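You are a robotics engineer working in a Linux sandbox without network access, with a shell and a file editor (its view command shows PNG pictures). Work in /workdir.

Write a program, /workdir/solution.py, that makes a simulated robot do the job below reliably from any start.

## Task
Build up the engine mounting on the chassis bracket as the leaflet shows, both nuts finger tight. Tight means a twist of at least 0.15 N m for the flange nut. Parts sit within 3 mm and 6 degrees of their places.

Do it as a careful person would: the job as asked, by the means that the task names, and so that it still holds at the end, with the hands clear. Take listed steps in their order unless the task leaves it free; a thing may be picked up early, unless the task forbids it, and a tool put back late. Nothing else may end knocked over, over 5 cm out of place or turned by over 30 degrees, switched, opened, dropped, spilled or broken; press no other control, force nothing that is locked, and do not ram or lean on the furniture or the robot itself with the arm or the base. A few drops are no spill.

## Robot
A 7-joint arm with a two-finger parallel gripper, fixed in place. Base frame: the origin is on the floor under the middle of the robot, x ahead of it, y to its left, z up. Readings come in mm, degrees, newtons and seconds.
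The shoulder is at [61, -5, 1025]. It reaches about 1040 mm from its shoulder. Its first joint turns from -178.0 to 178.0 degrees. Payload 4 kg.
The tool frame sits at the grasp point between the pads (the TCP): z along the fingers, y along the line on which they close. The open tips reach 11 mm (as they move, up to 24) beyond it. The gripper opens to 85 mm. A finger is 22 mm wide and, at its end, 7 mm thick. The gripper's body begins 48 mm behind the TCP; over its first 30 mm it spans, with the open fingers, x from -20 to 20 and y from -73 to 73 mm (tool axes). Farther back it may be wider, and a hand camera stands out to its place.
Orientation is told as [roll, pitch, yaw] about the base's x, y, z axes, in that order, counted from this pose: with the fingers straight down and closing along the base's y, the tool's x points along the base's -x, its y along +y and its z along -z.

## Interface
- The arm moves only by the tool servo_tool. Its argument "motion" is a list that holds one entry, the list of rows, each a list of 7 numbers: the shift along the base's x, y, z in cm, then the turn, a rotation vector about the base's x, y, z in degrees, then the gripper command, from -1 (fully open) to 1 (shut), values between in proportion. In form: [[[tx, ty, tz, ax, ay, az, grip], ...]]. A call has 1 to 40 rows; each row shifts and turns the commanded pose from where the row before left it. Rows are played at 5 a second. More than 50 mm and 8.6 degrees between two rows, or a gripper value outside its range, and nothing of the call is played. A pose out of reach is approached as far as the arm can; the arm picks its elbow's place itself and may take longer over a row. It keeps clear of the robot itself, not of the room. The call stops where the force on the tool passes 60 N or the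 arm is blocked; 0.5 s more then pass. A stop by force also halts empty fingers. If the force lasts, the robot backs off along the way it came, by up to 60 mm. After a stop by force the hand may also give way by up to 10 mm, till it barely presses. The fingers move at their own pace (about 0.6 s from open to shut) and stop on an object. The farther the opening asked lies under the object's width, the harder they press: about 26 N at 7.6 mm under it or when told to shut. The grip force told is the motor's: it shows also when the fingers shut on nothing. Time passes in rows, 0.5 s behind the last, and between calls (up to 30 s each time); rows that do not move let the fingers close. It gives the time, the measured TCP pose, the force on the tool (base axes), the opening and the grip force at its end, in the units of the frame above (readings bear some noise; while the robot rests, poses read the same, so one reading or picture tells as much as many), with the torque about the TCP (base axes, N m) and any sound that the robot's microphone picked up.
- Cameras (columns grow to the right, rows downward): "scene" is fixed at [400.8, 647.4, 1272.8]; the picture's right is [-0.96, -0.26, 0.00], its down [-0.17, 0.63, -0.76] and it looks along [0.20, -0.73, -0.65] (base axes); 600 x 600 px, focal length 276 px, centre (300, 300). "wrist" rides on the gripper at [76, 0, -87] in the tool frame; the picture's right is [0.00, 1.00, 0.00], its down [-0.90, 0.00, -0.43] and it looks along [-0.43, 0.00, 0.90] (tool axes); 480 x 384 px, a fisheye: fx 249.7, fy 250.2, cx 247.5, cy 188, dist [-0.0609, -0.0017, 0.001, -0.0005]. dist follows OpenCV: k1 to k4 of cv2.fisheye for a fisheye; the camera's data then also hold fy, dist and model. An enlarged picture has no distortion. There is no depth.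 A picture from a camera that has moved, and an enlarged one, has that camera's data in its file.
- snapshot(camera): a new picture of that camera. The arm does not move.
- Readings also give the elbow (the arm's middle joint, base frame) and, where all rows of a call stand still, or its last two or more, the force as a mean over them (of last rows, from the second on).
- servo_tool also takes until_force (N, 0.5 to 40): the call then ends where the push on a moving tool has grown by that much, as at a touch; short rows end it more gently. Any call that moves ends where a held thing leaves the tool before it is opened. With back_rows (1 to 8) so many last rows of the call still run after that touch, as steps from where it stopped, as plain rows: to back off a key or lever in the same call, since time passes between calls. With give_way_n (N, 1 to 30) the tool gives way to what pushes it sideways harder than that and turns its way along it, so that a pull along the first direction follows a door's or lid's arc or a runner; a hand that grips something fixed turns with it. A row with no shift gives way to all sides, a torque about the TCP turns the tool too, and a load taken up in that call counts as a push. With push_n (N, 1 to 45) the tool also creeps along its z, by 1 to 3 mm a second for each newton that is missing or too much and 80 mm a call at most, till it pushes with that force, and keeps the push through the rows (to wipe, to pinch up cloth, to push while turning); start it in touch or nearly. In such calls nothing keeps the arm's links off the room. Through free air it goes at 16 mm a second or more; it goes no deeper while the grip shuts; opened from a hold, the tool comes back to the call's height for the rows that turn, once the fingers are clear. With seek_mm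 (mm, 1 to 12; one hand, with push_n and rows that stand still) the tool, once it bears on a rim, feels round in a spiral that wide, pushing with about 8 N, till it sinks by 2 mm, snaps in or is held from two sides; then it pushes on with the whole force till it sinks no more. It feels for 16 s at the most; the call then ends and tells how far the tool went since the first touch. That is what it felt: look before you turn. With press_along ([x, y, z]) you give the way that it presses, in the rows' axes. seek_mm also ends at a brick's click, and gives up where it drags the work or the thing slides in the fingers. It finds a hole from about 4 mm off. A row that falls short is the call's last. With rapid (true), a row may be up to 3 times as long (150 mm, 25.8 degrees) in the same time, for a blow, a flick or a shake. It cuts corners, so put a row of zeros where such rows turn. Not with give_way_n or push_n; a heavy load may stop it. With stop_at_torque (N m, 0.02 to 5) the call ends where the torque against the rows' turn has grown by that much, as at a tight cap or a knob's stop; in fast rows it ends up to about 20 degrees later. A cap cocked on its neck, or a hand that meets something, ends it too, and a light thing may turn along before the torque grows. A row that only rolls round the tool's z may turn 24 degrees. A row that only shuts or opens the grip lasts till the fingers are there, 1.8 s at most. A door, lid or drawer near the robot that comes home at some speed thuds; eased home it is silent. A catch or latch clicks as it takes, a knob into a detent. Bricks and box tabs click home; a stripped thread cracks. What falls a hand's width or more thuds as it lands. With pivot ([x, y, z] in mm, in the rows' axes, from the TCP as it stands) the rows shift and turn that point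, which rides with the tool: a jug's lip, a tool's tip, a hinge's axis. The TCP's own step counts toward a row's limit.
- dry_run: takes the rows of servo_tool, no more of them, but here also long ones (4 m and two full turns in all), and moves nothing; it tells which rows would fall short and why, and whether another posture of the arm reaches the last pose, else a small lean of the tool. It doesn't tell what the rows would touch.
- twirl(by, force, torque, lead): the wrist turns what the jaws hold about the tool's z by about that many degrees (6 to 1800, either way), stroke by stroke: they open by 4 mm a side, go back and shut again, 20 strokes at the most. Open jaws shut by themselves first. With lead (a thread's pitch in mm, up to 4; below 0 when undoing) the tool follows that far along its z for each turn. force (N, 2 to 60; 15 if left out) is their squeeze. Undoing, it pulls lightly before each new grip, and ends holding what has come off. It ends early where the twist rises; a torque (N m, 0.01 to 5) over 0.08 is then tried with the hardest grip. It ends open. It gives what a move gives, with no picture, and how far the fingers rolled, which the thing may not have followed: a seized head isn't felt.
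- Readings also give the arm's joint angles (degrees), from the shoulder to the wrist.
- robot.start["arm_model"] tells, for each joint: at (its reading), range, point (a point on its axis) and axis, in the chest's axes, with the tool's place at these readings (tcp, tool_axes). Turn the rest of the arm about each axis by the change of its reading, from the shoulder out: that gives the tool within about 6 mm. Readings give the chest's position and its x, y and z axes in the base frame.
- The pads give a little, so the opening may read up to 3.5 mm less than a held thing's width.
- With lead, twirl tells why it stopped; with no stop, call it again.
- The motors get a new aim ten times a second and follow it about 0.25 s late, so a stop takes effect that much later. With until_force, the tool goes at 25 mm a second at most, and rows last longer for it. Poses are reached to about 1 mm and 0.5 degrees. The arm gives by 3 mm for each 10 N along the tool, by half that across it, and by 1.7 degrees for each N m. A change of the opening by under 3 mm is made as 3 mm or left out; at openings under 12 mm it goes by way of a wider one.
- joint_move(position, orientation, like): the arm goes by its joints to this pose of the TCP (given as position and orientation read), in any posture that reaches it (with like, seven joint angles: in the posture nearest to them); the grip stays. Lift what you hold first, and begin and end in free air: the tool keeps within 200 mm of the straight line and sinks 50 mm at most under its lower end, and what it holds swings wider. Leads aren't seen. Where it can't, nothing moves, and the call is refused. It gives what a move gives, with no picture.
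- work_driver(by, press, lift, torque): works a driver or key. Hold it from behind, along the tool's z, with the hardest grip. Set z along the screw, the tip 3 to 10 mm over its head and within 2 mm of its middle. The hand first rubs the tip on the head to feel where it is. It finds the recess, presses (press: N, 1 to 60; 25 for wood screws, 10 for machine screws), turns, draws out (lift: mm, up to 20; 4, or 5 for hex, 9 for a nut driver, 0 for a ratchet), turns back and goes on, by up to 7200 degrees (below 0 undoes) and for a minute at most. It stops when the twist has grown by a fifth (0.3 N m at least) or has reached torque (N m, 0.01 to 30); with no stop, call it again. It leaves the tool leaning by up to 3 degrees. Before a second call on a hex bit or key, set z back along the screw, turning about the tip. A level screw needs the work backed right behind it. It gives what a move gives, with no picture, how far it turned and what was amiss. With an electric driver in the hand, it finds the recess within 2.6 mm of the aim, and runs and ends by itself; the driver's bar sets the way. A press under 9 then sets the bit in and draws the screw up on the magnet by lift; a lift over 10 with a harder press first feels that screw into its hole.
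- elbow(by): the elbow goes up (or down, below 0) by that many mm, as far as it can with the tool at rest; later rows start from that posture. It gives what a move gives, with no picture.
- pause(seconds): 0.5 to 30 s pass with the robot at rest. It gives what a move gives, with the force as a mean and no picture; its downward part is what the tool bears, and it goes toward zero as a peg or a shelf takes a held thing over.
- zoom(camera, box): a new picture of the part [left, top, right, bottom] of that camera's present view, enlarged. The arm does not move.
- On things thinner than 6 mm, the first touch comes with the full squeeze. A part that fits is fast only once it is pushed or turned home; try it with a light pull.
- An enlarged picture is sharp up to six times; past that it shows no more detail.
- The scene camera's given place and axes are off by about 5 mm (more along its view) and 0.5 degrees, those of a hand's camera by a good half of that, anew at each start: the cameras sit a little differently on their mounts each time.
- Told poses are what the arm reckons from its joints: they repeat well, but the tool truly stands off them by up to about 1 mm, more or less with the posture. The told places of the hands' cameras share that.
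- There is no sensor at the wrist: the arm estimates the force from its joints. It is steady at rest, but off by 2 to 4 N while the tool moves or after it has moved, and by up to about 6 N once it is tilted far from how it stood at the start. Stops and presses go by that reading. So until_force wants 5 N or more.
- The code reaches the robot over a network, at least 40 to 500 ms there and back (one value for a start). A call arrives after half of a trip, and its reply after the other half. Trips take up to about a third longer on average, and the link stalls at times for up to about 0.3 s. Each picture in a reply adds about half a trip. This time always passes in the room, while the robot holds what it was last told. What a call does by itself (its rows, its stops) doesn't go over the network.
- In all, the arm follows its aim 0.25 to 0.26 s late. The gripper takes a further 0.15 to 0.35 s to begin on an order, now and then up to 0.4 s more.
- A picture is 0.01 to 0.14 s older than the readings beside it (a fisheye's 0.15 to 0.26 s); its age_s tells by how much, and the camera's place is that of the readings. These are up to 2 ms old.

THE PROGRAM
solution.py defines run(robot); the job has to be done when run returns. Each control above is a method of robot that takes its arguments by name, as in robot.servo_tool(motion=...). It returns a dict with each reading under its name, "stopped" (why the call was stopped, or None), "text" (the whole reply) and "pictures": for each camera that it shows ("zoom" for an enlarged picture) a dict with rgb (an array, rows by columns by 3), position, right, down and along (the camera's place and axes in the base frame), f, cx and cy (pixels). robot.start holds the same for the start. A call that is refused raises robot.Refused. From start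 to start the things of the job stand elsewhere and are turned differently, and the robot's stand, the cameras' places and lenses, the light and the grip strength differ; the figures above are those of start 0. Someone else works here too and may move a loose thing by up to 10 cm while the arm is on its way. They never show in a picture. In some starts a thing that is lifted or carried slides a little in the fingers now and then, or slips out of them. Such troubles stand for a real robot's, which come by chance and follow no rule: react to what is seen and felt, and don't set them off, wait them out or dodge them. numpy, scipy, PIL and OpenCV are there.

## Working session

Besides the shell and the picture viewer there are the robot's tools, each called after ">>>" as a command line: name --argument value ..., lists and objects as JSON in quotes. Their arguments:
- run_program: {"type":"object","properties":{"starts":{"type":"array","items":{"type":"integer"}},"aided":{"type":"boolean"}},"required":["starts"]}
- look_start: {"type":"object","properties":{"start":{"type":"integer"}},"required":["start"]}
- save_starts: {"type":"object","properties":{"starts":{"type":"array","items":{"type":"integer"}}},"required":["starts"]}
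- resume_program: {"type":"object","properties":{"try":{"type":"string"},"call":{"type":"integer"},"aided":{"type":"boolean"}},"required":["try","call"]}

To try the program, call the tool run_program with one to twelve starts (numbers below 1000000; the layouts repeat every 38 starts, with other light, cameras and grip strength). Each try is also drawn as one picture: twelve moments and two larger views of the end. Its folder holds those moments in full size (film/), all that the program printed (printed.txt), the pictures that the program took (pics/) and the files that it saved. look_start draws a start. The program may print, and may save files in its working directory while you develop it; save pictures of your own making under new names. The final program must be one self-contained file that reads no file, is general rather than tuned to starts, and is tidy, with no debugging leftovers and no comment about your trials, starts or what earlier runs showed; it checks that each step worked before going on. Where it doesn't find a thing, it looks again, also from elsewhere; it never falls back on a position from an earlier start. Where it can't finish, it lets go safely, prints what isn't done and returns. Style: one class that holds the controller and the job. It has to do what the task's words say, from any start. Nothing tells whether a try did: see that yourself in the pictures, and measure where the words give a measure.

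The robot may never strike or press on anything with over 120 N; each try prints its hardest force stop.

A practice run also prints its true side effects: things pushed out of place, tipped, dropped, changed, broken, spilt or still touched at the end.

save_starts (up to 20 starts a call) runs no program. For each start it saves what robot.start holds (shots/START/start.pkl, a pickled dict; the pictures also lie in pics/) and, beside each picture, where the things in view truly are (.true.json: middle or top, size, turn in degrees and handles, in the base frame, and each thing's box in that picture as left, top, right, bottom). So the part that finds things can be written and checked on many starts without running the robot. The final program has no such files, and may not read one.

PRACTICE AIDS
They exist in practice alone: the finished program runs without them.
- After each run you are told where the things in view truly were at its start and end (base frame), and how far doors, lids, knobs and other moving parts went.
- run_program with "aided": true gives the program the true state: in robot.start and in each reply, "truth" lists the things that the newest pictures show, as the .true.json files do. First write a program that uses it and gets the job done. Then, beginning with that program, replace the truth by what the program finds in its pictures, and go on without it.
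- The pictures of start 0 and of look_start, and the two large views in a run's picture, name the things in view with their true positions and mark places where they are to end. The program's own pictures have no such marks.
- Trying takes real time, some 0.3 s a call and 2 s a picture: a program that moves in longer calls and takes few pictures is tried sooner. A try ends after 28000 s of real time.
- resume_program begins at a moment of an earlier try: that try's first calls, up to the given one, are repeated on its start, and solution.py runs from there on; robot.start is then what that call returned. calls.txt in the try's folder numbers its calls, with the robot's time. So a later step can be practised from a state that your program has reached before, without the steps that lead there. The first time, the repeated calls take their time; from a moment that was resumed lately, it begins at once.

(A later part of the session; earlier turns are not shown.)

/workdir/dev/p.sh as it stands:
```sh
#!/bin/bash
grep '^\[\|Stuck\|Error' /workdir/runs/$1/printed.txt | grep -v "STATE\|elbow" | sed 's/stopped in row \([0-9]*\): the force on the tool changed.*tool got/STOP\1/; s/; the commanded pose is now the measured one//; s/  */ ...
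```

```bash
cd /workdir && cat > dev/an.py <<'EOF'
import sys,re,glob,collections,numpy as np
for run in sorted(sum((glob.glob(f'/workdir/runs/{a}*') for a in sys.argv[1:]),[])):
    L=[l.rstrip() for l in open(run+'/printed.txt') if l.startswith('[')]
    print('==',run.split('/')[-1], 'grip',max([float(l.split()[4]) for l in L if ' jaws 0 ' in l] or [0]), 'plans',sum('] plan' in l for l in L),'scans',sum('] detect' in l for l in L), 'bracket',[l.split()[3] for l in L if '] bracket' in l])
    for l in L:
        l=re.sub(r'stopped in row (\d+): the force on the tool changed.*tool got',r'STOP\1',l); l=re.sub(' +',' ',l)
        m=re.search(r'fit\d+ ([a-z ]+) ([-\d.]+) shift \[(.*?)\] turn \[(.*?)\]',l)
        show=False
        if m:
            sh=np.array(m[3].split(),float); tu=np.array(m[4].split(),float)
            show=float(m[2])<0.5 or np.linalg.norm(sh)>2.2 or np.linalg.norm(tu)>2.5
        elif '] gap' in l: show=not -2<float(l.split()[2])<2
        elif '] plan' in l: show=abs(float(re.search(r'\((-?[\d.]+),',l)[1]))>20
        elif '] twirl' in l: show=False
        elif any(w in l for w in ('short','DROPPED','unflip','FAIL','False','extra')): show='elbow' not in l
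        if show: print('  ',l[:190])
    print('   twirl',' | '.join(' '.join([l.split()[2],'T' if 'torque' in l else 'None' if ' None ' in l else l.split(None,3)[3][:90],re.search(r'(?:None|for) ([-\d.]+)',l)[1] if re.search(r'(?:None|for) ([-\d.]+)',l) else '']) for l in L if '] twirl' in l))
EOF
python dev/an.py 019
```

```text
== 019_start11 grip 20.3 plans 14 scans 15 bracket ['0.45', '0.75']
   [410] gap -2.19 [-0.9, 1.3, 2.9] STOP24
   [508] fit49 rubber down 0.73 shift [-1.91 0.09 -0.17] turn [-0.33 -7.33 -0. ] w 46.0
   [562] DROPPED rubber down [ -37.55 -139.51 80.09]
   [658] fit64 cup down 0.91 shift [ 0.05 -0.29 3.91] turn [-0.04 -2.68 -0. ] w 52.4
   [665] fit65 cup down 0.87 shift [-1.99 0.11 0.68] turn [ -0.41 -12.37 0. ] w 52.4
   [764] fit79 nut 0.77 shift [-0.39 0.04 -0.04] turn [ 0.29 -2.88 0. ] w 21.2
   ['DROPPED rubber down [ -38. -140. 80.]', 'DONE']
   twirl 2.6 None 720.0 | 6.2 None 720.0 | 6.6 T 359.0 | 4.4 T 678.0 | 2.7 None 720.0 | 5.4 None 720.0 | 7.2 T 384.0 | 6.7 T 172.0
== 019_start3 grip 45.0 plans 14 scans 16 bracket ['0.74']
   [604] fit45 rubber down 0.09 shift [-16.47 -15.58 -0.06] turn [0. 0. 0.] w 64.0
   [651] fit52 rubber down 0.71 shift [ 0.03 0.32 -0.11] turn [ 0.47 -3.41 -0. ] w 45.2
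   [788] fit66 cup down 0.93 shift [-0.53 -0.09 0.37] turn [ 0.11 -4.49 -0. ] w 52.8
   [1168] fit86 nut 0.72 shift [-0.95 -0. 0.39] turn [-1.15 -4.13 0. ] w 19.2
   twirl 3.62 None 720.0 | 6.22 None 720.0 | 7.12 T 348.0 | 6.92 T 2.0 | 3.32 None 720.0 | 6.62 None 720.0 | 7.92 T 374.0 | 7.82 T 2.0
== 019_start4 grip 40.0 plans 15 scans 17 bracket ['0.58', '0.76']
   [141] fit0 cup up 0.07 shift [-2.38 1.78 -0.01] turn [0. 0. 0.] w 72.1
   [603] fit50 rubber down 0.73 shift [-0.25 -0.18 -0.23] turn [-0.18 -2.68 0. ] w 44.8
   [648] short [405.79 361.06 749.7 ] [405.6 362. 749.5] stopped in row 4: the held thing left the tool; the commanded pose is now the measured one [40.0, 48.1, -10.0, 95.2, 12.2, 37.6, 60.1] [
   [650] DROPPED rubber down [ 165.26 -123.26 44.89]
   [757] fit65 cup down 0.9 shift [-0.52 -0.02 -0.18] turn [ 0.06 -7.36 0. ] w 54.9
   ['DROPPED rubber down [ 165. -123. 45.]', 'DONE']
   twirl 2.71 None 720.0 | 5.71 None 720.0 | 7.01 T 375.0 | 6.91 T 1.0 | 2.91 None 720.0 | 6.01 None 720.0 | 7.41 T 374.0 | 7.41 T 2.0
== 019_start5 grip 37.3 plans 13 scans 16 bracket ['0.69']
   [365] fit27 rubber up 0.48 shift [ 0.06 0.23 -0. ] turn [ 0. -0. -0.] w 44.7
   [672] fit66 cup down 0.9 shift [-0.32 0.22 0.18] turn [ 1.07 -9.01 -0. ] w 54.1
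   twirl 3.11 None 720.0 | 5.91 None 720.0 | 7.41 T 365.0 | 7.31 T 2.0 | 1.91 None 720.0 | 3.91 None 720.0 | 4.81 T 400.0 | 4.71 T 2.0
== 019_start6 grip 31.3 plans 13 scans 15 bracket ['0.67']
   [152] plan cup up [833.76 78.91 719.62] reach 779 twist -50 (26, 16)
   [530] fit51 rubber down 0.72 shift [-1.47 -0.16 -0.1 ] turn [ 0.57 -6.68 -0. ] w 45.6
   [567] fit55 rubber down 0.35 shift [-0.24 0.07 0. ] turn [ 0. -0. -0.] w 46.0
   [637] fit65 cup down 0.91 shift [-0.03 -0.61 1.44] turn [ 1.32 -13.91 -0. ] w 53.2
   twirl 3.52 None 720.0 | 6.42 None 720.0 | 7.32 T 375.0 | 7.22 T 1.0 | 2.82 None 720.0 | 5.82 None 720.0 | 7.92 T 349.0 | 7.92 T 1.0
== 019_start7 grip 23.5 plans 13 scans 15 bracket ['0.69']
   [569] fit51 rubber down 0.75 shift [-3.12 0.08 -0.24] turn [ -0.86 -13.75 0. ] w 45.2
   [683] fit66 cup down 0.92 shift [-0.23 0.06 0.1 ] turn [ -1.01 -10.88 -0. ] w 54.0
   twirl 3.52 None 720.0 | 7.22 None 720.0 | 9.42 T 401.0 | 9.82 T 301.0 | 3.92 None 720.0 | 8.02 None 720.0 | 9.72 T 349.0 | 9.72 T 1.0
```

```bash
cd /workdir && dev/p.sh 019_start4 200 | awk -F'[][]' '$2>=620 && $2<=720'; echo; dev/p.sh 019_start11 200 | awk -F'[][]' '$2>=535 && $2<=630'; grep twirl runs/019_start11/printed.txt | cut -c1-150; tar czf /tmp/src_019.tgz src; cp solution.py dev/sol_019.py
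```

```text
[625] detect cup_down(-252,-49)0.97 rubber_down(-166,-123)0.93 nut(-163,-29)0.76
[625] plan rubber down [406.11 362.32 719.71] reach 505 twist 70 (0, 16)
[635] fit53 rubber down 0.76 shift [-0.06 -0.09 -0. ]  w 64.4
[648] short [405.79 361.06 749.7 ] [405.6 362. 749.5] stopped in row 4: the held thing left the tool [40.0, 48.1, -10.0, 95.2, 12.2, 37.6, 60.1] [0.6, 0.4, 0.3]
[648] jaws 43 44.8 11.0 [0.6, 0.4, 0.3]
[648] fit54 rubber down 0.51 shift [ 0.02 -0.59 -0. ] turn [ 0. -0. -0.] w 44.8
[650] DROPPED rubber down [ 165.26 -123.26 44.89]
[659] detect cup_down(-252,-49)0.97 rubber_down(-165,-123)0.93 nut(-163,-29)0.78
[659] plan rubber down [405.46 361.91 719.71] reach 504 twist -40 (0, 16)
[667] fit55 rubber down 0.8 shift [ 0.24 -0.42 0. ]  w 64.0
[680] jaws 43 45.1 9.2 [0.7, 0.6, 0.3]
[680] fit56 rubber down 0.64 shift [ 0.41 -0.38 0. ] turn [ 0. -0. -0.] w 45.1
[690] fit57 stud 0.76 shift [0.1 0.23 0. ]  w 45.1
[690] fit58 rubber down 0.76 shift [-0.58 -0.09 0.34] turn [ 0.36 -0.19 0. ] w 45.1
[697] fit59 rubber down 0.74 shift [ 0.11 -0.08 0.13] turn [-0.05 0.05 -0. ] w 45.1
[702] gap -0.68 [0.0, -0.1, -0.6] STOP17
[704] jaws 60.6 60.9 0.2 [0.1, 0.3, -1.2]
[709] fit60 rubber down 0.78 shift [-0.25 0.19 -0.23]  w 70.0
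[709] sits rubber down 1 53 True
[718] detect cup_down(246,8)0.96 nut(272,124)0.74 sleeve(353,-69)0.52
[718] plan cup down [ -5.09 493.71 719.71] reach 503 twist -10 (0, 16)

[538] detect cup_down(-277,38)0.95 rubber_down(-245,-55)0.90 nut(-136,-49)0.75
[538] plan rubber down [ 426.33 -489.06 720.01] reach 613 twist 140 (-10, 16)
[548] fit52 rubber down 0.82 shift [ 0.12 -0.24 -0.02]  w 64.0
[558] jaws 43 46.0 5.0 [-0.6, 0.3, 1.7]
[558] fit53 rubber down 0.66 shift [ 0.28 -0.43 -0.05]  w 46.0
[562] DROPPED rubber down [ -37.55 -139.51 80.09]
[570] detect cup_down(-277,38)0.97 rubber_down(-191,-48)0.91 nut(-136,-49)0.77 nut(80,94)0.64
[570] plan rubber down [ 432.72 -434.8 720.01] reach 575 twist 0 (0, 16)
[576] fit54 rubber down 0.8 shift [ 0.4 -0.02 0. ]  w 64.0
[588] jaws 43 46.0 6.4 [-0.4, -1.1, 1.6]
[588] fit55 rubber down 0.63 shift [-0.23 -0.46 -0. ]  w 46.0
[597] fit56 stud 0.81 shift [-0.01 0.3 -0. ]  w 46.0
[597] fit57 rubber down 0.75 shift [-0.72 -0.36 0.85] turn [ 1.19 -0.57 -0. ] w 46.0
[603] fit58 rubber down 0.74 shift [-0.14 -0.08 0. ] turn [0.32 0.21 0. ] w 46.0
[609] fit59 rubber down 0.73 shift [-0.19 0.16 -0.07] turn [ 0.04 -0.03 -0. ] w 46.0
[618] gap -1.19 [-1.6, 1.2, 8.5] None
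[620] jaws 61.0 61.2 0.1 [-0.5, 0.4, 2.7]
[624] fit60 rubber down 0.77 shift [ 0.33 -0.14 0.54]  w 70.4
[624] sits rubber down 1 53 True
[850] twirl 2.6 None 720.0 29.2 -38.7 [0.1, -0.3, 89.6]
[908] twirl 6.2 None 720.0 29.2 -39.9 [0.4, -0.6, 89.7]
[956] twirl 6.6 the twist at the wrist rose to the torque asked for 359.0 30.0 -18.9 [0.7, -1.2, 115.7]
[1033] twirl 4.4 the twist at the wrist rose to the torque asked for 678.0 32.0 -113.3 [0.1, 0.6, 3.4]
[1160] twirl 2.7 None 720.0 31.2 -47.6 [0.1, -0.7, 90.2]
[1218] twirl 5.4 None 720.0 29.6 -48.8 [0.8, -0.5, 90.1]
[1266] twirl 7.2 the twist at the wrist rose to the torque asked for 384.0 30.0 -37.3 [0.3, -0.7, 103.6]
[1300] twirl 6.7 the twist at the wrist rose to the torque asked for 172.0 32.4 -41.7 [0.2, -1.1, 97.5]
```

```bash
cd /workdir && wc -l src/core.py src/dbg.py && sed -n 1,420p src/core.py
```

```text
  899 src/core.py
  127 src/dbg.py
 1026 total
from dataclasses import dataclass
from itertools import combinations

import cv2
import numpy as np
from scipy.optimize import least_squares
from scipy.spatial.transform import Rotation

UP = np.array([0.0, 0.0, 1.0])
EYE = np.eye(3)
TILES = [(-0.53, 0.53, -0.92, 0.14), (-1.51, -0.45, -0.92, 0.14), (0.45, 1.51, -0.92, 0.14)]

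CUP = [(7.3, 0), (26, 0), (28, 8), (26, 8), (24.7, 3), (7.3, 3), (6.5, 2.2), (6.5, 0.8)]
RUBBER = [(10.5, 0), (22, 0), (24, 3.3), (24, 15), (22, 18), (14.6, 18), (14.6, 20.3), (13.5, 21.7), (10.5, 21.7),
          (9.5, 20.6), (9.5, 1.2)]
PROFILES = {
    "cup up": CUP,
    "cup down": [(r, 8 - z) for r, z in CUP[::-1]],
    "rubber up": RUBBER,
    "rubber down": [(r, 21.7 - z) for r, z in RUBBER[::-1]],
    "sleeve": [(7.1, 0), (8.3, 0), (9, 0.7), (9, 43.3), (8.3, 44), (7.1, 44), (6.4, 43.3), (6.4, 0.7)],
    "nut": [(6.3, 0), (12.5, 0), (12.5, 1.3), (11, 3), (9.6, 3), (9.6, 13), (9.05, 14), (6.3, 14), (5.4, 12.8), (5.4, 1.2)],
    "stud": [(0, 0), (6, 0), (6, 58.1), (4.4, 60.3), (0, 60.3)],
}
FOOT_HOLE, FOOT_END, FOOT_PLATE, LUG = 15.6, 25.0, 8.0, np.array([19.0, 6.0, 52.0])
SPAN, DECK, SLEEVE_TOP, STUD_TOP, PITCH, TWIST = 116.0, 28.0, 75.0, 88.3, 1.75, 0.3


@dataclass
class Kind:
    radius: float
    height: float
    width: float
    tips: float
    seat: float
    rings: tuple
    least: float
    favour: float = 0.0


KINDS = {
    "cup up": Kind(28, 8, 56, 2.2, 28, ((27, 8), (7, 3)), 0.72, 0.06),
    "sleeve": Kind(9, 44, 18, 24, 31, ((9, 44), (6.5, 44)), 0.5),
    "rubber up": Kind(24, 22, 48, 8, 31, ((14, 21), (10, 21)), 0.65, 0.15),
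    "foot": Kind(25, 52, 12, 28, 49, ((15.6, 8),), 0.55),
    "rubber down": Kind(24, 22, 48, 9, 53, ((23, 21), (10, 21)), 0.65),
    "cup down": Kind(28, 8, 55, 1.8, 70, ((26, 8), (7, 8)), 0.75),
    "nut": Kind(12.5, 14, 21, 7, 78, ((6, 14), (9.3, 14)), 0.5),
}


@dataclass(eq=False)
class Part:
    kind: str
    place: np.ndarray
    axes: np.ndarray
    score: float = 0.0


class Stuck(Exception):
    """The job cannot go on."""


class Dropped(Exception):
    """The held part has left the fingers."""


def spin(axis, degrees):
    return Rotation.from_rotvec(np.asarray(axis, float) * degrees, degrees=True).as_matrix()


def wrap(degrees):
    return (degrees + 180.0) % 360.0 - 180.0


def flat(degrees):
    return np.array([np.cos(np.radians(degrees)), np.sin(np.radians(degrees)), 0.0])


def bearing(v):
    return float(np.degrees(np.arctan2(v[1], v[0])))


def apart(a, b):
    return float(np.hypot(a[0] - b[0], a[1] - b[1]))


def fingertip(width):
    return np.sqrt(57.15 ** 2 - (width / 2 - 5.34) ** 2) - 32.42


class Fitter:
    def __init__(self, robot):
        self.robot = robot
        self.reading = robot.start
        self.aim, self.aim_axes = self.position, self.axes
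        self.opening = 85.0
        self.lens = robot.start["pictures"]["wrist"]
        model = robot.start["arm_model"]
        shoulder, elbow, wrist = (np.array(model["point"][i], float) for i in (1, 3, 5))
        self.shoulder = shoulder + robot.start["chest position"]
        self.arm_length = np.linalg.norm(elbow - shoulder) + np.linalg.norm(wrist - elbow)
        self.hand_length = np.linalg.norm(model["tcp"] - wrist)
        self.mount = self.axes.T @ (self.lens["position"] - self.position)
        self.mount_axes = np.array([self.lens[k] for k in ("right", "down", "along")]) @ self.axes
        self.mount_error = np.zeros(6)
        self.level, self.middle = 0.0, self.position
        self.relief = np.zeros((901, 901), np.float32)
        self.parts, self.studs, self.built = [], [], []
        self.held = self.lost = None

    # ---- arm

    @property
    def position(self):
        return np.array(self.reading["position"], float)

    @property
    def axes(self):
        turn = Rotation.from_euler("xyz", self.reading["orientation"], degrees=True)
        return turn.as_matrix() @ np.diag([-1.0, 1.0, -1.0])

    @property
    def width(self):
        return self.reading["gripper_width"]

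    @property
    def flipped(self):
        return abs(self.reading["joint angles"][4]) > 90

    @staticmethod
    def hand_axes(heading, lean=0.0):
        return spin(UP, heading) @ spin([0, 1, 0], -lean) @ np.diag([1.0, -1.0, -1.0])

    @staticmethod
    def heading(axes):
        return bearing(axes[:, 1]) + 90.0

    def azimuth(self, point):
        return bearing(point[:2] - self.shoulder[:2])

    def reachable(self, point, axes):
        span = np.linalg.norm(point - self.hand_length * axes[:, 2] - self.shoulder)
        return 290.0 < span < self.arm_length - 25.0

    def path(self, point, axes, pace, unwind=False):
        swing = 0.0
        if unwind:
            joint, flip = self.reading["joint angles"][6], 180 * self.flipped
            twist = joint + wrap(self.heading(self.aim_axes) - self.azimuth(self.aim) + flip - joint)
            swing = (wrap(self.heading(axes) - self.azimuth(point) + flip) - twist
                     + wrap(self.azimuth(point) - self.azimuth(self.aim)))
        rest = Rotation.from_matrix(spin(UP, -swing) @ axes @ self.aim_axes.T).as_rotvec(degrees=True)
        steps = max(np.linalg.norm(point - self.aim) / pace, (abs(swing) + np.linalg.norm(rest)) / 7.5)
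        shares = np.linspace(0, 1, int(np.ceil(steps + 1e-6)) + 1)[1:]
        return [(self.aim + s * (point - self.aim), spin(UP, s * swing) @ spin(rest, s) @ self.aim_axes)
                for s in shares]

    def play(self, poses, rest, **options):
        poses, arrived = poses + poses[-1:] * rest, True
        while poses and arrived:
            rows = []
            for there, turned in poses[:40]:
                turn = Rotation.from_matrix(turned @ self.aim_axes.T).as_rotvec(degrees=True)
                rows.append([float(v) for v in (*(there - self.aim) / 10, *turn, 1 - self.opening / 42.5)])
                self.aim, self.aim_axes = there, turned
            poses, self.reading = poses[40:], self.robot.servo_tool(motion=[rows], **options)
            if self.reading["stopped"] or np.linalg.norm(self.position - self.aim) > 8:
                self.aim, self.aim_axes, arrived = self.position, self.axes, False
        if self.held and not self.holding(self.held.kind):
            raise Dropped
        return arrived

    def move(self, point, axes=None, pace=30.0, rest=3, **options):
        return self.play(self.path(point, self.aim_axes if axes is None else axes, pace), rest, **options)

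    def settle(self, point, axes=None):
        self.move(point, axes, pace=12)
        for _ in range(3):
            miss = point - self.position
            if not 0.35 < np.linalg.norm(miss[:2]) < 3:
                break
            self.move(self.aim + 0.8 * miss)

    def raise_elbow(self):
        across = flat(self.azimuth(self.position - self.hand_length * self.axes[:, 2]) + 90)
        if abs((self.reading["elbow"] - self.shoulder) @ across) > 90:
            self.note("elbow", self.reading["elbow"], self.reading["joint angles"], self.position)
            self.reading = self.robot.elbow(by=250)
            self.note("elbow", self.reading["elbow"], self.reading["joint angles"], self.position)

    def unflip_wrist(self):
        if not self.flipped:
            return
        heading = self.azimuth(self.middle)
        point = np.r_[(self.shoulder + 490 * flat(heading))[:2], self.level + 270]
        self.travel(point, self.hand_axes(heading, 35) @ spin(UP, 90))
        joints = self.reading["joint angles"]
        self.note("unflip", joints)
        self.reading = self.robot.joint_move(position=self.reading["position"], orientation=self.reading["orientation"],
                                             like=[heading, 15, 0, 115, 0, 15, -90])
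        self.note("unflip", self.reading["joint angles"], self.position - point)
        self.aim, self.aim_axes = self.position, self.axes
        self.move(point, self.hand_axes(heading) @ spin(UP, 90))

    def jaws(self, opening):
        self.opening = float(np.clip(opening, 0, 85))
        self.move(self.aim, rest=3)

    def travel(self, point, axes):
        pace, climb = (14, 25) if self.held else (40, 0)
        body = self.hand_points(self.width)
        if self.held:
            body = np.r_[body, self.held.place + self.creases(self.held.kind, UP)[::3, :3] @ self.held.axes.T]
        for _ in range(3):
            poses = [(self.aim, self.aim_axes)] + self.path(np.r_[point[:2], self.aim[2]], axes, pace, unwind=True)
            swept = np.array([np.r_[there[:2], 0] + body @ turned.T for there, turned in poses])
            needs = self.level + 12 + (np.maximum(self.relief_at(swept, 18), 14) - swept[..., 2]).max(1)
            needs[[0, -1]] = np.maximum(needs[[0, -1]], (self.aim[2], point[2]))
            steps = np.arange(len(poses))
            heights = (needs - climb * abs(steps - steps[:, None])).max(1)
            if heights[0] > self.aim[2] + 3:
                self.move(np.r_[self.aim[:2], heights[0]], pace=pace, rest=1)
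            if self.aim[2] < heights[0] - 10:
                continue
            across = [(np.r_[there[:2], height], turned) for (there, turned), height in zip(poses, heights)]
            if heights[-1] < point[2] + 1:
                if self.play(across[1:], 3):
                    return True
            elif self.play(across[1:], 1) and self.move(point, pace=min(pace, 25)):
                return True
        return False

    # ---- camera

    def zoom(self, window):
        x0, x1, y0, y1 = window
        run = np.linspace(0, 1, 9)
        xs, ys = x0 + (x1 - x0) * run, y0 + (y1 - y0) * run
        lens = self.lens
        matrix = np.array([[lens["f"], 0, lens["cx"]], [0, lens.get("fy", lens["f"]), lens["cy"]], [0, 0, 1]])

        def pixels(x, y):
            points = np.stack(np.broadcast_arrays(x, y), -1)[None].astype(float)
            return cv2.fisheye.distortPoints(points, matrix, np.array(lens["dist"], float))[0]

        height, width = lens["rgb"].shape[:2]
        box = [pixels(x0, ys)[:, 0].max(), pixels(xs, y0)[:, 1].max(),
               pixels(x1, ys)[:, 0].min(), pixels(xs, y1)[:, 1].min()]
        box = np.clip(np.round(box), 0, [width, height] * 2).astype(int).tolist()
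        shot = self.robot.zoom(camera="wrist", box=box)["pictures"]["zoom"]
        told = Rotation.from_matrix(np.array([shot[k] for k in ("right", "down", "along")]).T).as_matrix()
        picture = dict(rgb=shot["rgb"], told=(np.array(shot["position"], float), told),
                       K=np.array([[shot["f"], 0, shot["cx"] - 0.5], [0, shot["f"], shot["cy"] - 0.5], [0, 0, 1]]),
                       hand=(self.position, self.axes, self.width))
        return self.place_camera(picture)

    def place_camera(self, picture):
        place, axes = picture["told"]
        picture["eye"] = place + axes @ self.mount_error[:3]
        picture["axes"] = axes @ spin(self.mount_error[3:], 1.0)
        return picture

    def close_up(self, point, radius):
        x, y, depth = self.mount_axes @ ((point - self.position) @ self.axes - self.mount)
        half = max(radius / depth * np.hypot(1, np.hypot(x, y) / depth), 0.17)
        x, y = np.clip(x / depth, half - 1.3, 1.3 - half), np.clip(y / depth, half - 0.92, 0.95 - half)
        return self.zoom((x - half, x + half, y - half, y + half))

    def sweep(self, eye, heading, lean):
        axes = self.hand_axes(heading, lean)
        self.travel(eye - axes @ self.mount, axes)
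        return [self.zoom(window) for window in TILES]

    def stereo(self, spot, height, slant=0.0):
        for slant in np.arange(slant, 41, 4.0):
            heading = self.azimuth(spot)
            eye = spot + height * (UP - np.tan(np.radians(slant)) * flat(heading))
            axes = self.hand_axes(heading, slant + 8)
            if self.reachable(eye - axes @ self.mount, axes) or apart(eye, self.shoulder) < 500:
                break
        return [self.sweep(eye + side * 22 * flat(heading + 90), heading, slant + 8) for side in (1, -1)]

    # ---- edges

    @staticmethod
    def grid(middle, half, scale, angle=0.0):
        half = np.broadcast_to(half, 2)
        steps = spin(UP, angle)[:2, :2]
        return np.c_[steps / scale, middle[:2] - steps @ half], scale, tuple(int(2 * h * scale) + 1 for h in half)

    @staticmethod
    def rectify(picture, image, level, grid):
        plane = np.r_[grid[0], [[0, 0, level]]]
        plane[:, 2] -= picture["eye"]
        warp, size = picture["K"] @ picture["axes"].T @ plane, grid[2]
        inside = np.zeros(image.shape[:2], np.uint8)
        inside[3:-3, 3:-3] = 1
        seen = cv2.warpPerspective(inside, warp, size, flags=cv2.WARP_INVERSE_MAP | cv2.INTER_NEAREST)
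        seen &= warp[2, 0] * np.arange(size[0]) + warp[2, 1] * np.arange(size[1])[:, None] + warp[2, 2] > 0
        return cv2.warpPerspective(image, warp, size, flags=cv2.WARP_INVERSE_MAP | cv2.INTER_LINEAR,
                                   borderMode=cv2.BORDER_REPLICATE), seen

    @staticmethod
    def shades(picture):
        return cv2.GaussianBlur(np.log(picture["rgb"].astype(np.float32) + 15), (0, 0), 0.7)

    @staticmethod
    def edges(image, floor, power=1.0):
        gx, gy = (cv2.Scharr(image, cv2.CV_32F, i, 1 - i, scale=1 / 32) for i in (1, 0))
        xx, yy, xy = (cv2.transform(product, np.full((1, 3), 1 / 3)) for product in (gx * gx, gy * gy, gx * gy))
        return np.dstack([xx - yy, 2 * xy]) / ((xx + yy + floor ** 2) ** power)[..., None]

    def edge_field(self, pictures, level, grid):
        total = np.zeros(grid[2][::-1] + (2,), np.float32)
        count = np.zeros(grid[2][::-1], np.float32)
        for picture in pictures:
            image, seen = self.rectify(picture, self.shades(picture), level, grid)
            x, y, w, h = cv2.boundingRect(seen)
            if min(w, h) >= 3:
                part = np.s_[y:y + h, x:x + w]
                total[part] += self.edges(image[part], 0.04) * seen[part][..., None]
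                count[part] += seen[part]
        return total / np.maximum(count, 2)[..., None]

    @staticmethod
    def correlate(field, weights, normals):
        weights = weights / weights.sum()
        return sum(cv2.filter2D(field[..., i], -1, (weights * part(2 * normals)).astype(np.float32),
                                borderType=cv2.BORDER_CONSTANT) for i, part in enumerate((np.cos, np.sin)))

    def ring_score(self, field, radius):
        n = int(radius) + 2
        y, x = np.mgrid[-n:n + 1, -n:n + 1]
        return self.correlate(field, np.maximum(0, 1 - abs(np.hypot(x, y) - radius)), np.arctan2(y, x))

    def box_score(self, field, half, angle, scale, end_weight):
        n = int(np.hypot(*half) * scale) + 2
        y, x = np.mgrid[-n:n + 1, -n:n + 1]
        c, s, _ = flat(angle)
        along, across = abs(c * x + s * y) - half[0] * scale, abs(c * y - s * x) - half[1] * scale
        ends = along > across
        weights = np.maximum(0, 1 - abs(np.maximum(along, across))) * np.where(ends, end_weight, 1)
        return self.correlate(field, weights, np.radians(angle + np.where(ends, 0, 90)))

    @staticmethod
    def peaks(score, grid, least, gap, most):
        score, found = score.copy(), []
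        while len(found) < most:
            _, best, _, cell = cv2.minMaxLoc(score)
            if best < least:
                break
            found.append((best, grid[0] @ np.r_[cell, 1]))
            cv2.circle(score, cell, int(gap * grid[1]), -1.0, -1)
        return found

    # ---- calibration

    @staticmethod
    def matched_rays(pictures):
        owners, rays, looks = [], [], []
        for number, picture in enumerate(pictures):
            grey = cv2.cvtColor(picture["rgb"], cv2.COLOR_RGB2GRAY)
            keys, found = cv2.SIFT_create(900, contrastThreshold=0.01).detectAndCompute(grey, None)
            if keys:
                pixels = np.array([(key.pt[0] - 0.25, key.pt[1] - 0.25, 1.0) for key in keys])
                owners += [number] * len(keys)
                rays.append(pixels @ np.linalg.inv(picture["K"]).T)
                looks.append(found)
        owners, rays, looks = np.array(owners), np.concatenate(rays), np.concatenate(looks)
        groups = cv2.FlannBasedMatcher().knnMatch(looks, looks, 6)
        pairs = np.array([(m.queryIdx, m.trainIdx) for group in groups for m in group[:-1]
                          if m.distance < 0.85 * group[-1].distance]).T
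        eyes, axes = (np.array([p["told"][i] for p in pictures])[owners[pairs]] for i in (0, 1))
        moved = np.linalg.norm(eyes[0] - eyes[1], axis=1) > 20
        return eyes[:, moved], axes[:, moved], rays[pairs][:, moved]

    @staticmethod
    def parallax(matches, error, level):
        eyes, axes, rays = matches
        eyes = eyes + axes @ error[:3]
        rays = np.einsum("...ij,...j->...i", axes, rays @ spin(error[3:], 1.0).T)
        spots = eyes[..., :2] + rays[..., :2] * (level - eyes[..., 2:]) / rays[..., 2:]
        return spots[0] - spots[1]

    def rough_level(self, pictures):
        matches = self.matched_rays(pictures)
        levels = pictures[0]["eye"][2] - np.arange(200, 700, 2.0)
        votes = [np.sum(np.linalg.norm(self.parallax(matches, self.mount_error, level), axis=1) < 0.8)
                 for level in levels]
        return levels[np.argmax(votes)] if max(votes) > 60 else None

    def calibrate(self, pictures):
        matches, guess = self.matched_rays(pictures), np.r_[self.mount_error, self.level]
        for limit, scale in ((15.0, 2.0), (4.0, 0.5), (1.5, 0.4)):
            close = np.linalg.norm(self.parallax(matches, guess[:6], guess[6]), axis=1) < limit
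            chosen = [entry[:, close] for entry in matches]
            guess = least_squares(lambda x: self.parallax(chosen, x[:6], x[6]).ravel(), guess,
                                  loss="cauchy", f_scale=scale).x
        self.mount_error, self.level = guess[:6], guess[6]
        for picture in pictures:
            self.place_camera(picture)

    # ---- models

    @staticmethod
    def circle(radius, height, x=0.0):
        turn = np.linspace(0, 2 * np.pi, int(16 + 2 * radius), endpoint=False)
        c, s = np.cos(turn), np.sin(turn)
        return np.c_[x + radius * c, radius * s, height + 0 * c, -s, c, 0 * c]

    @staticmethod
    def line(start, end):
        run = np.subtract(end, start)
        points = np.linspace(start, end, int(np.linalg.norm(run) / 1.5) + 3)[1:-1]
        return np.c_[points, np.tile(run / np.linalg.norm(run), (len(points), 1))]

    @staticmethod
    def solid(kind, points):
        x, y, z = np.moveaxis(points, -1, 0)
```

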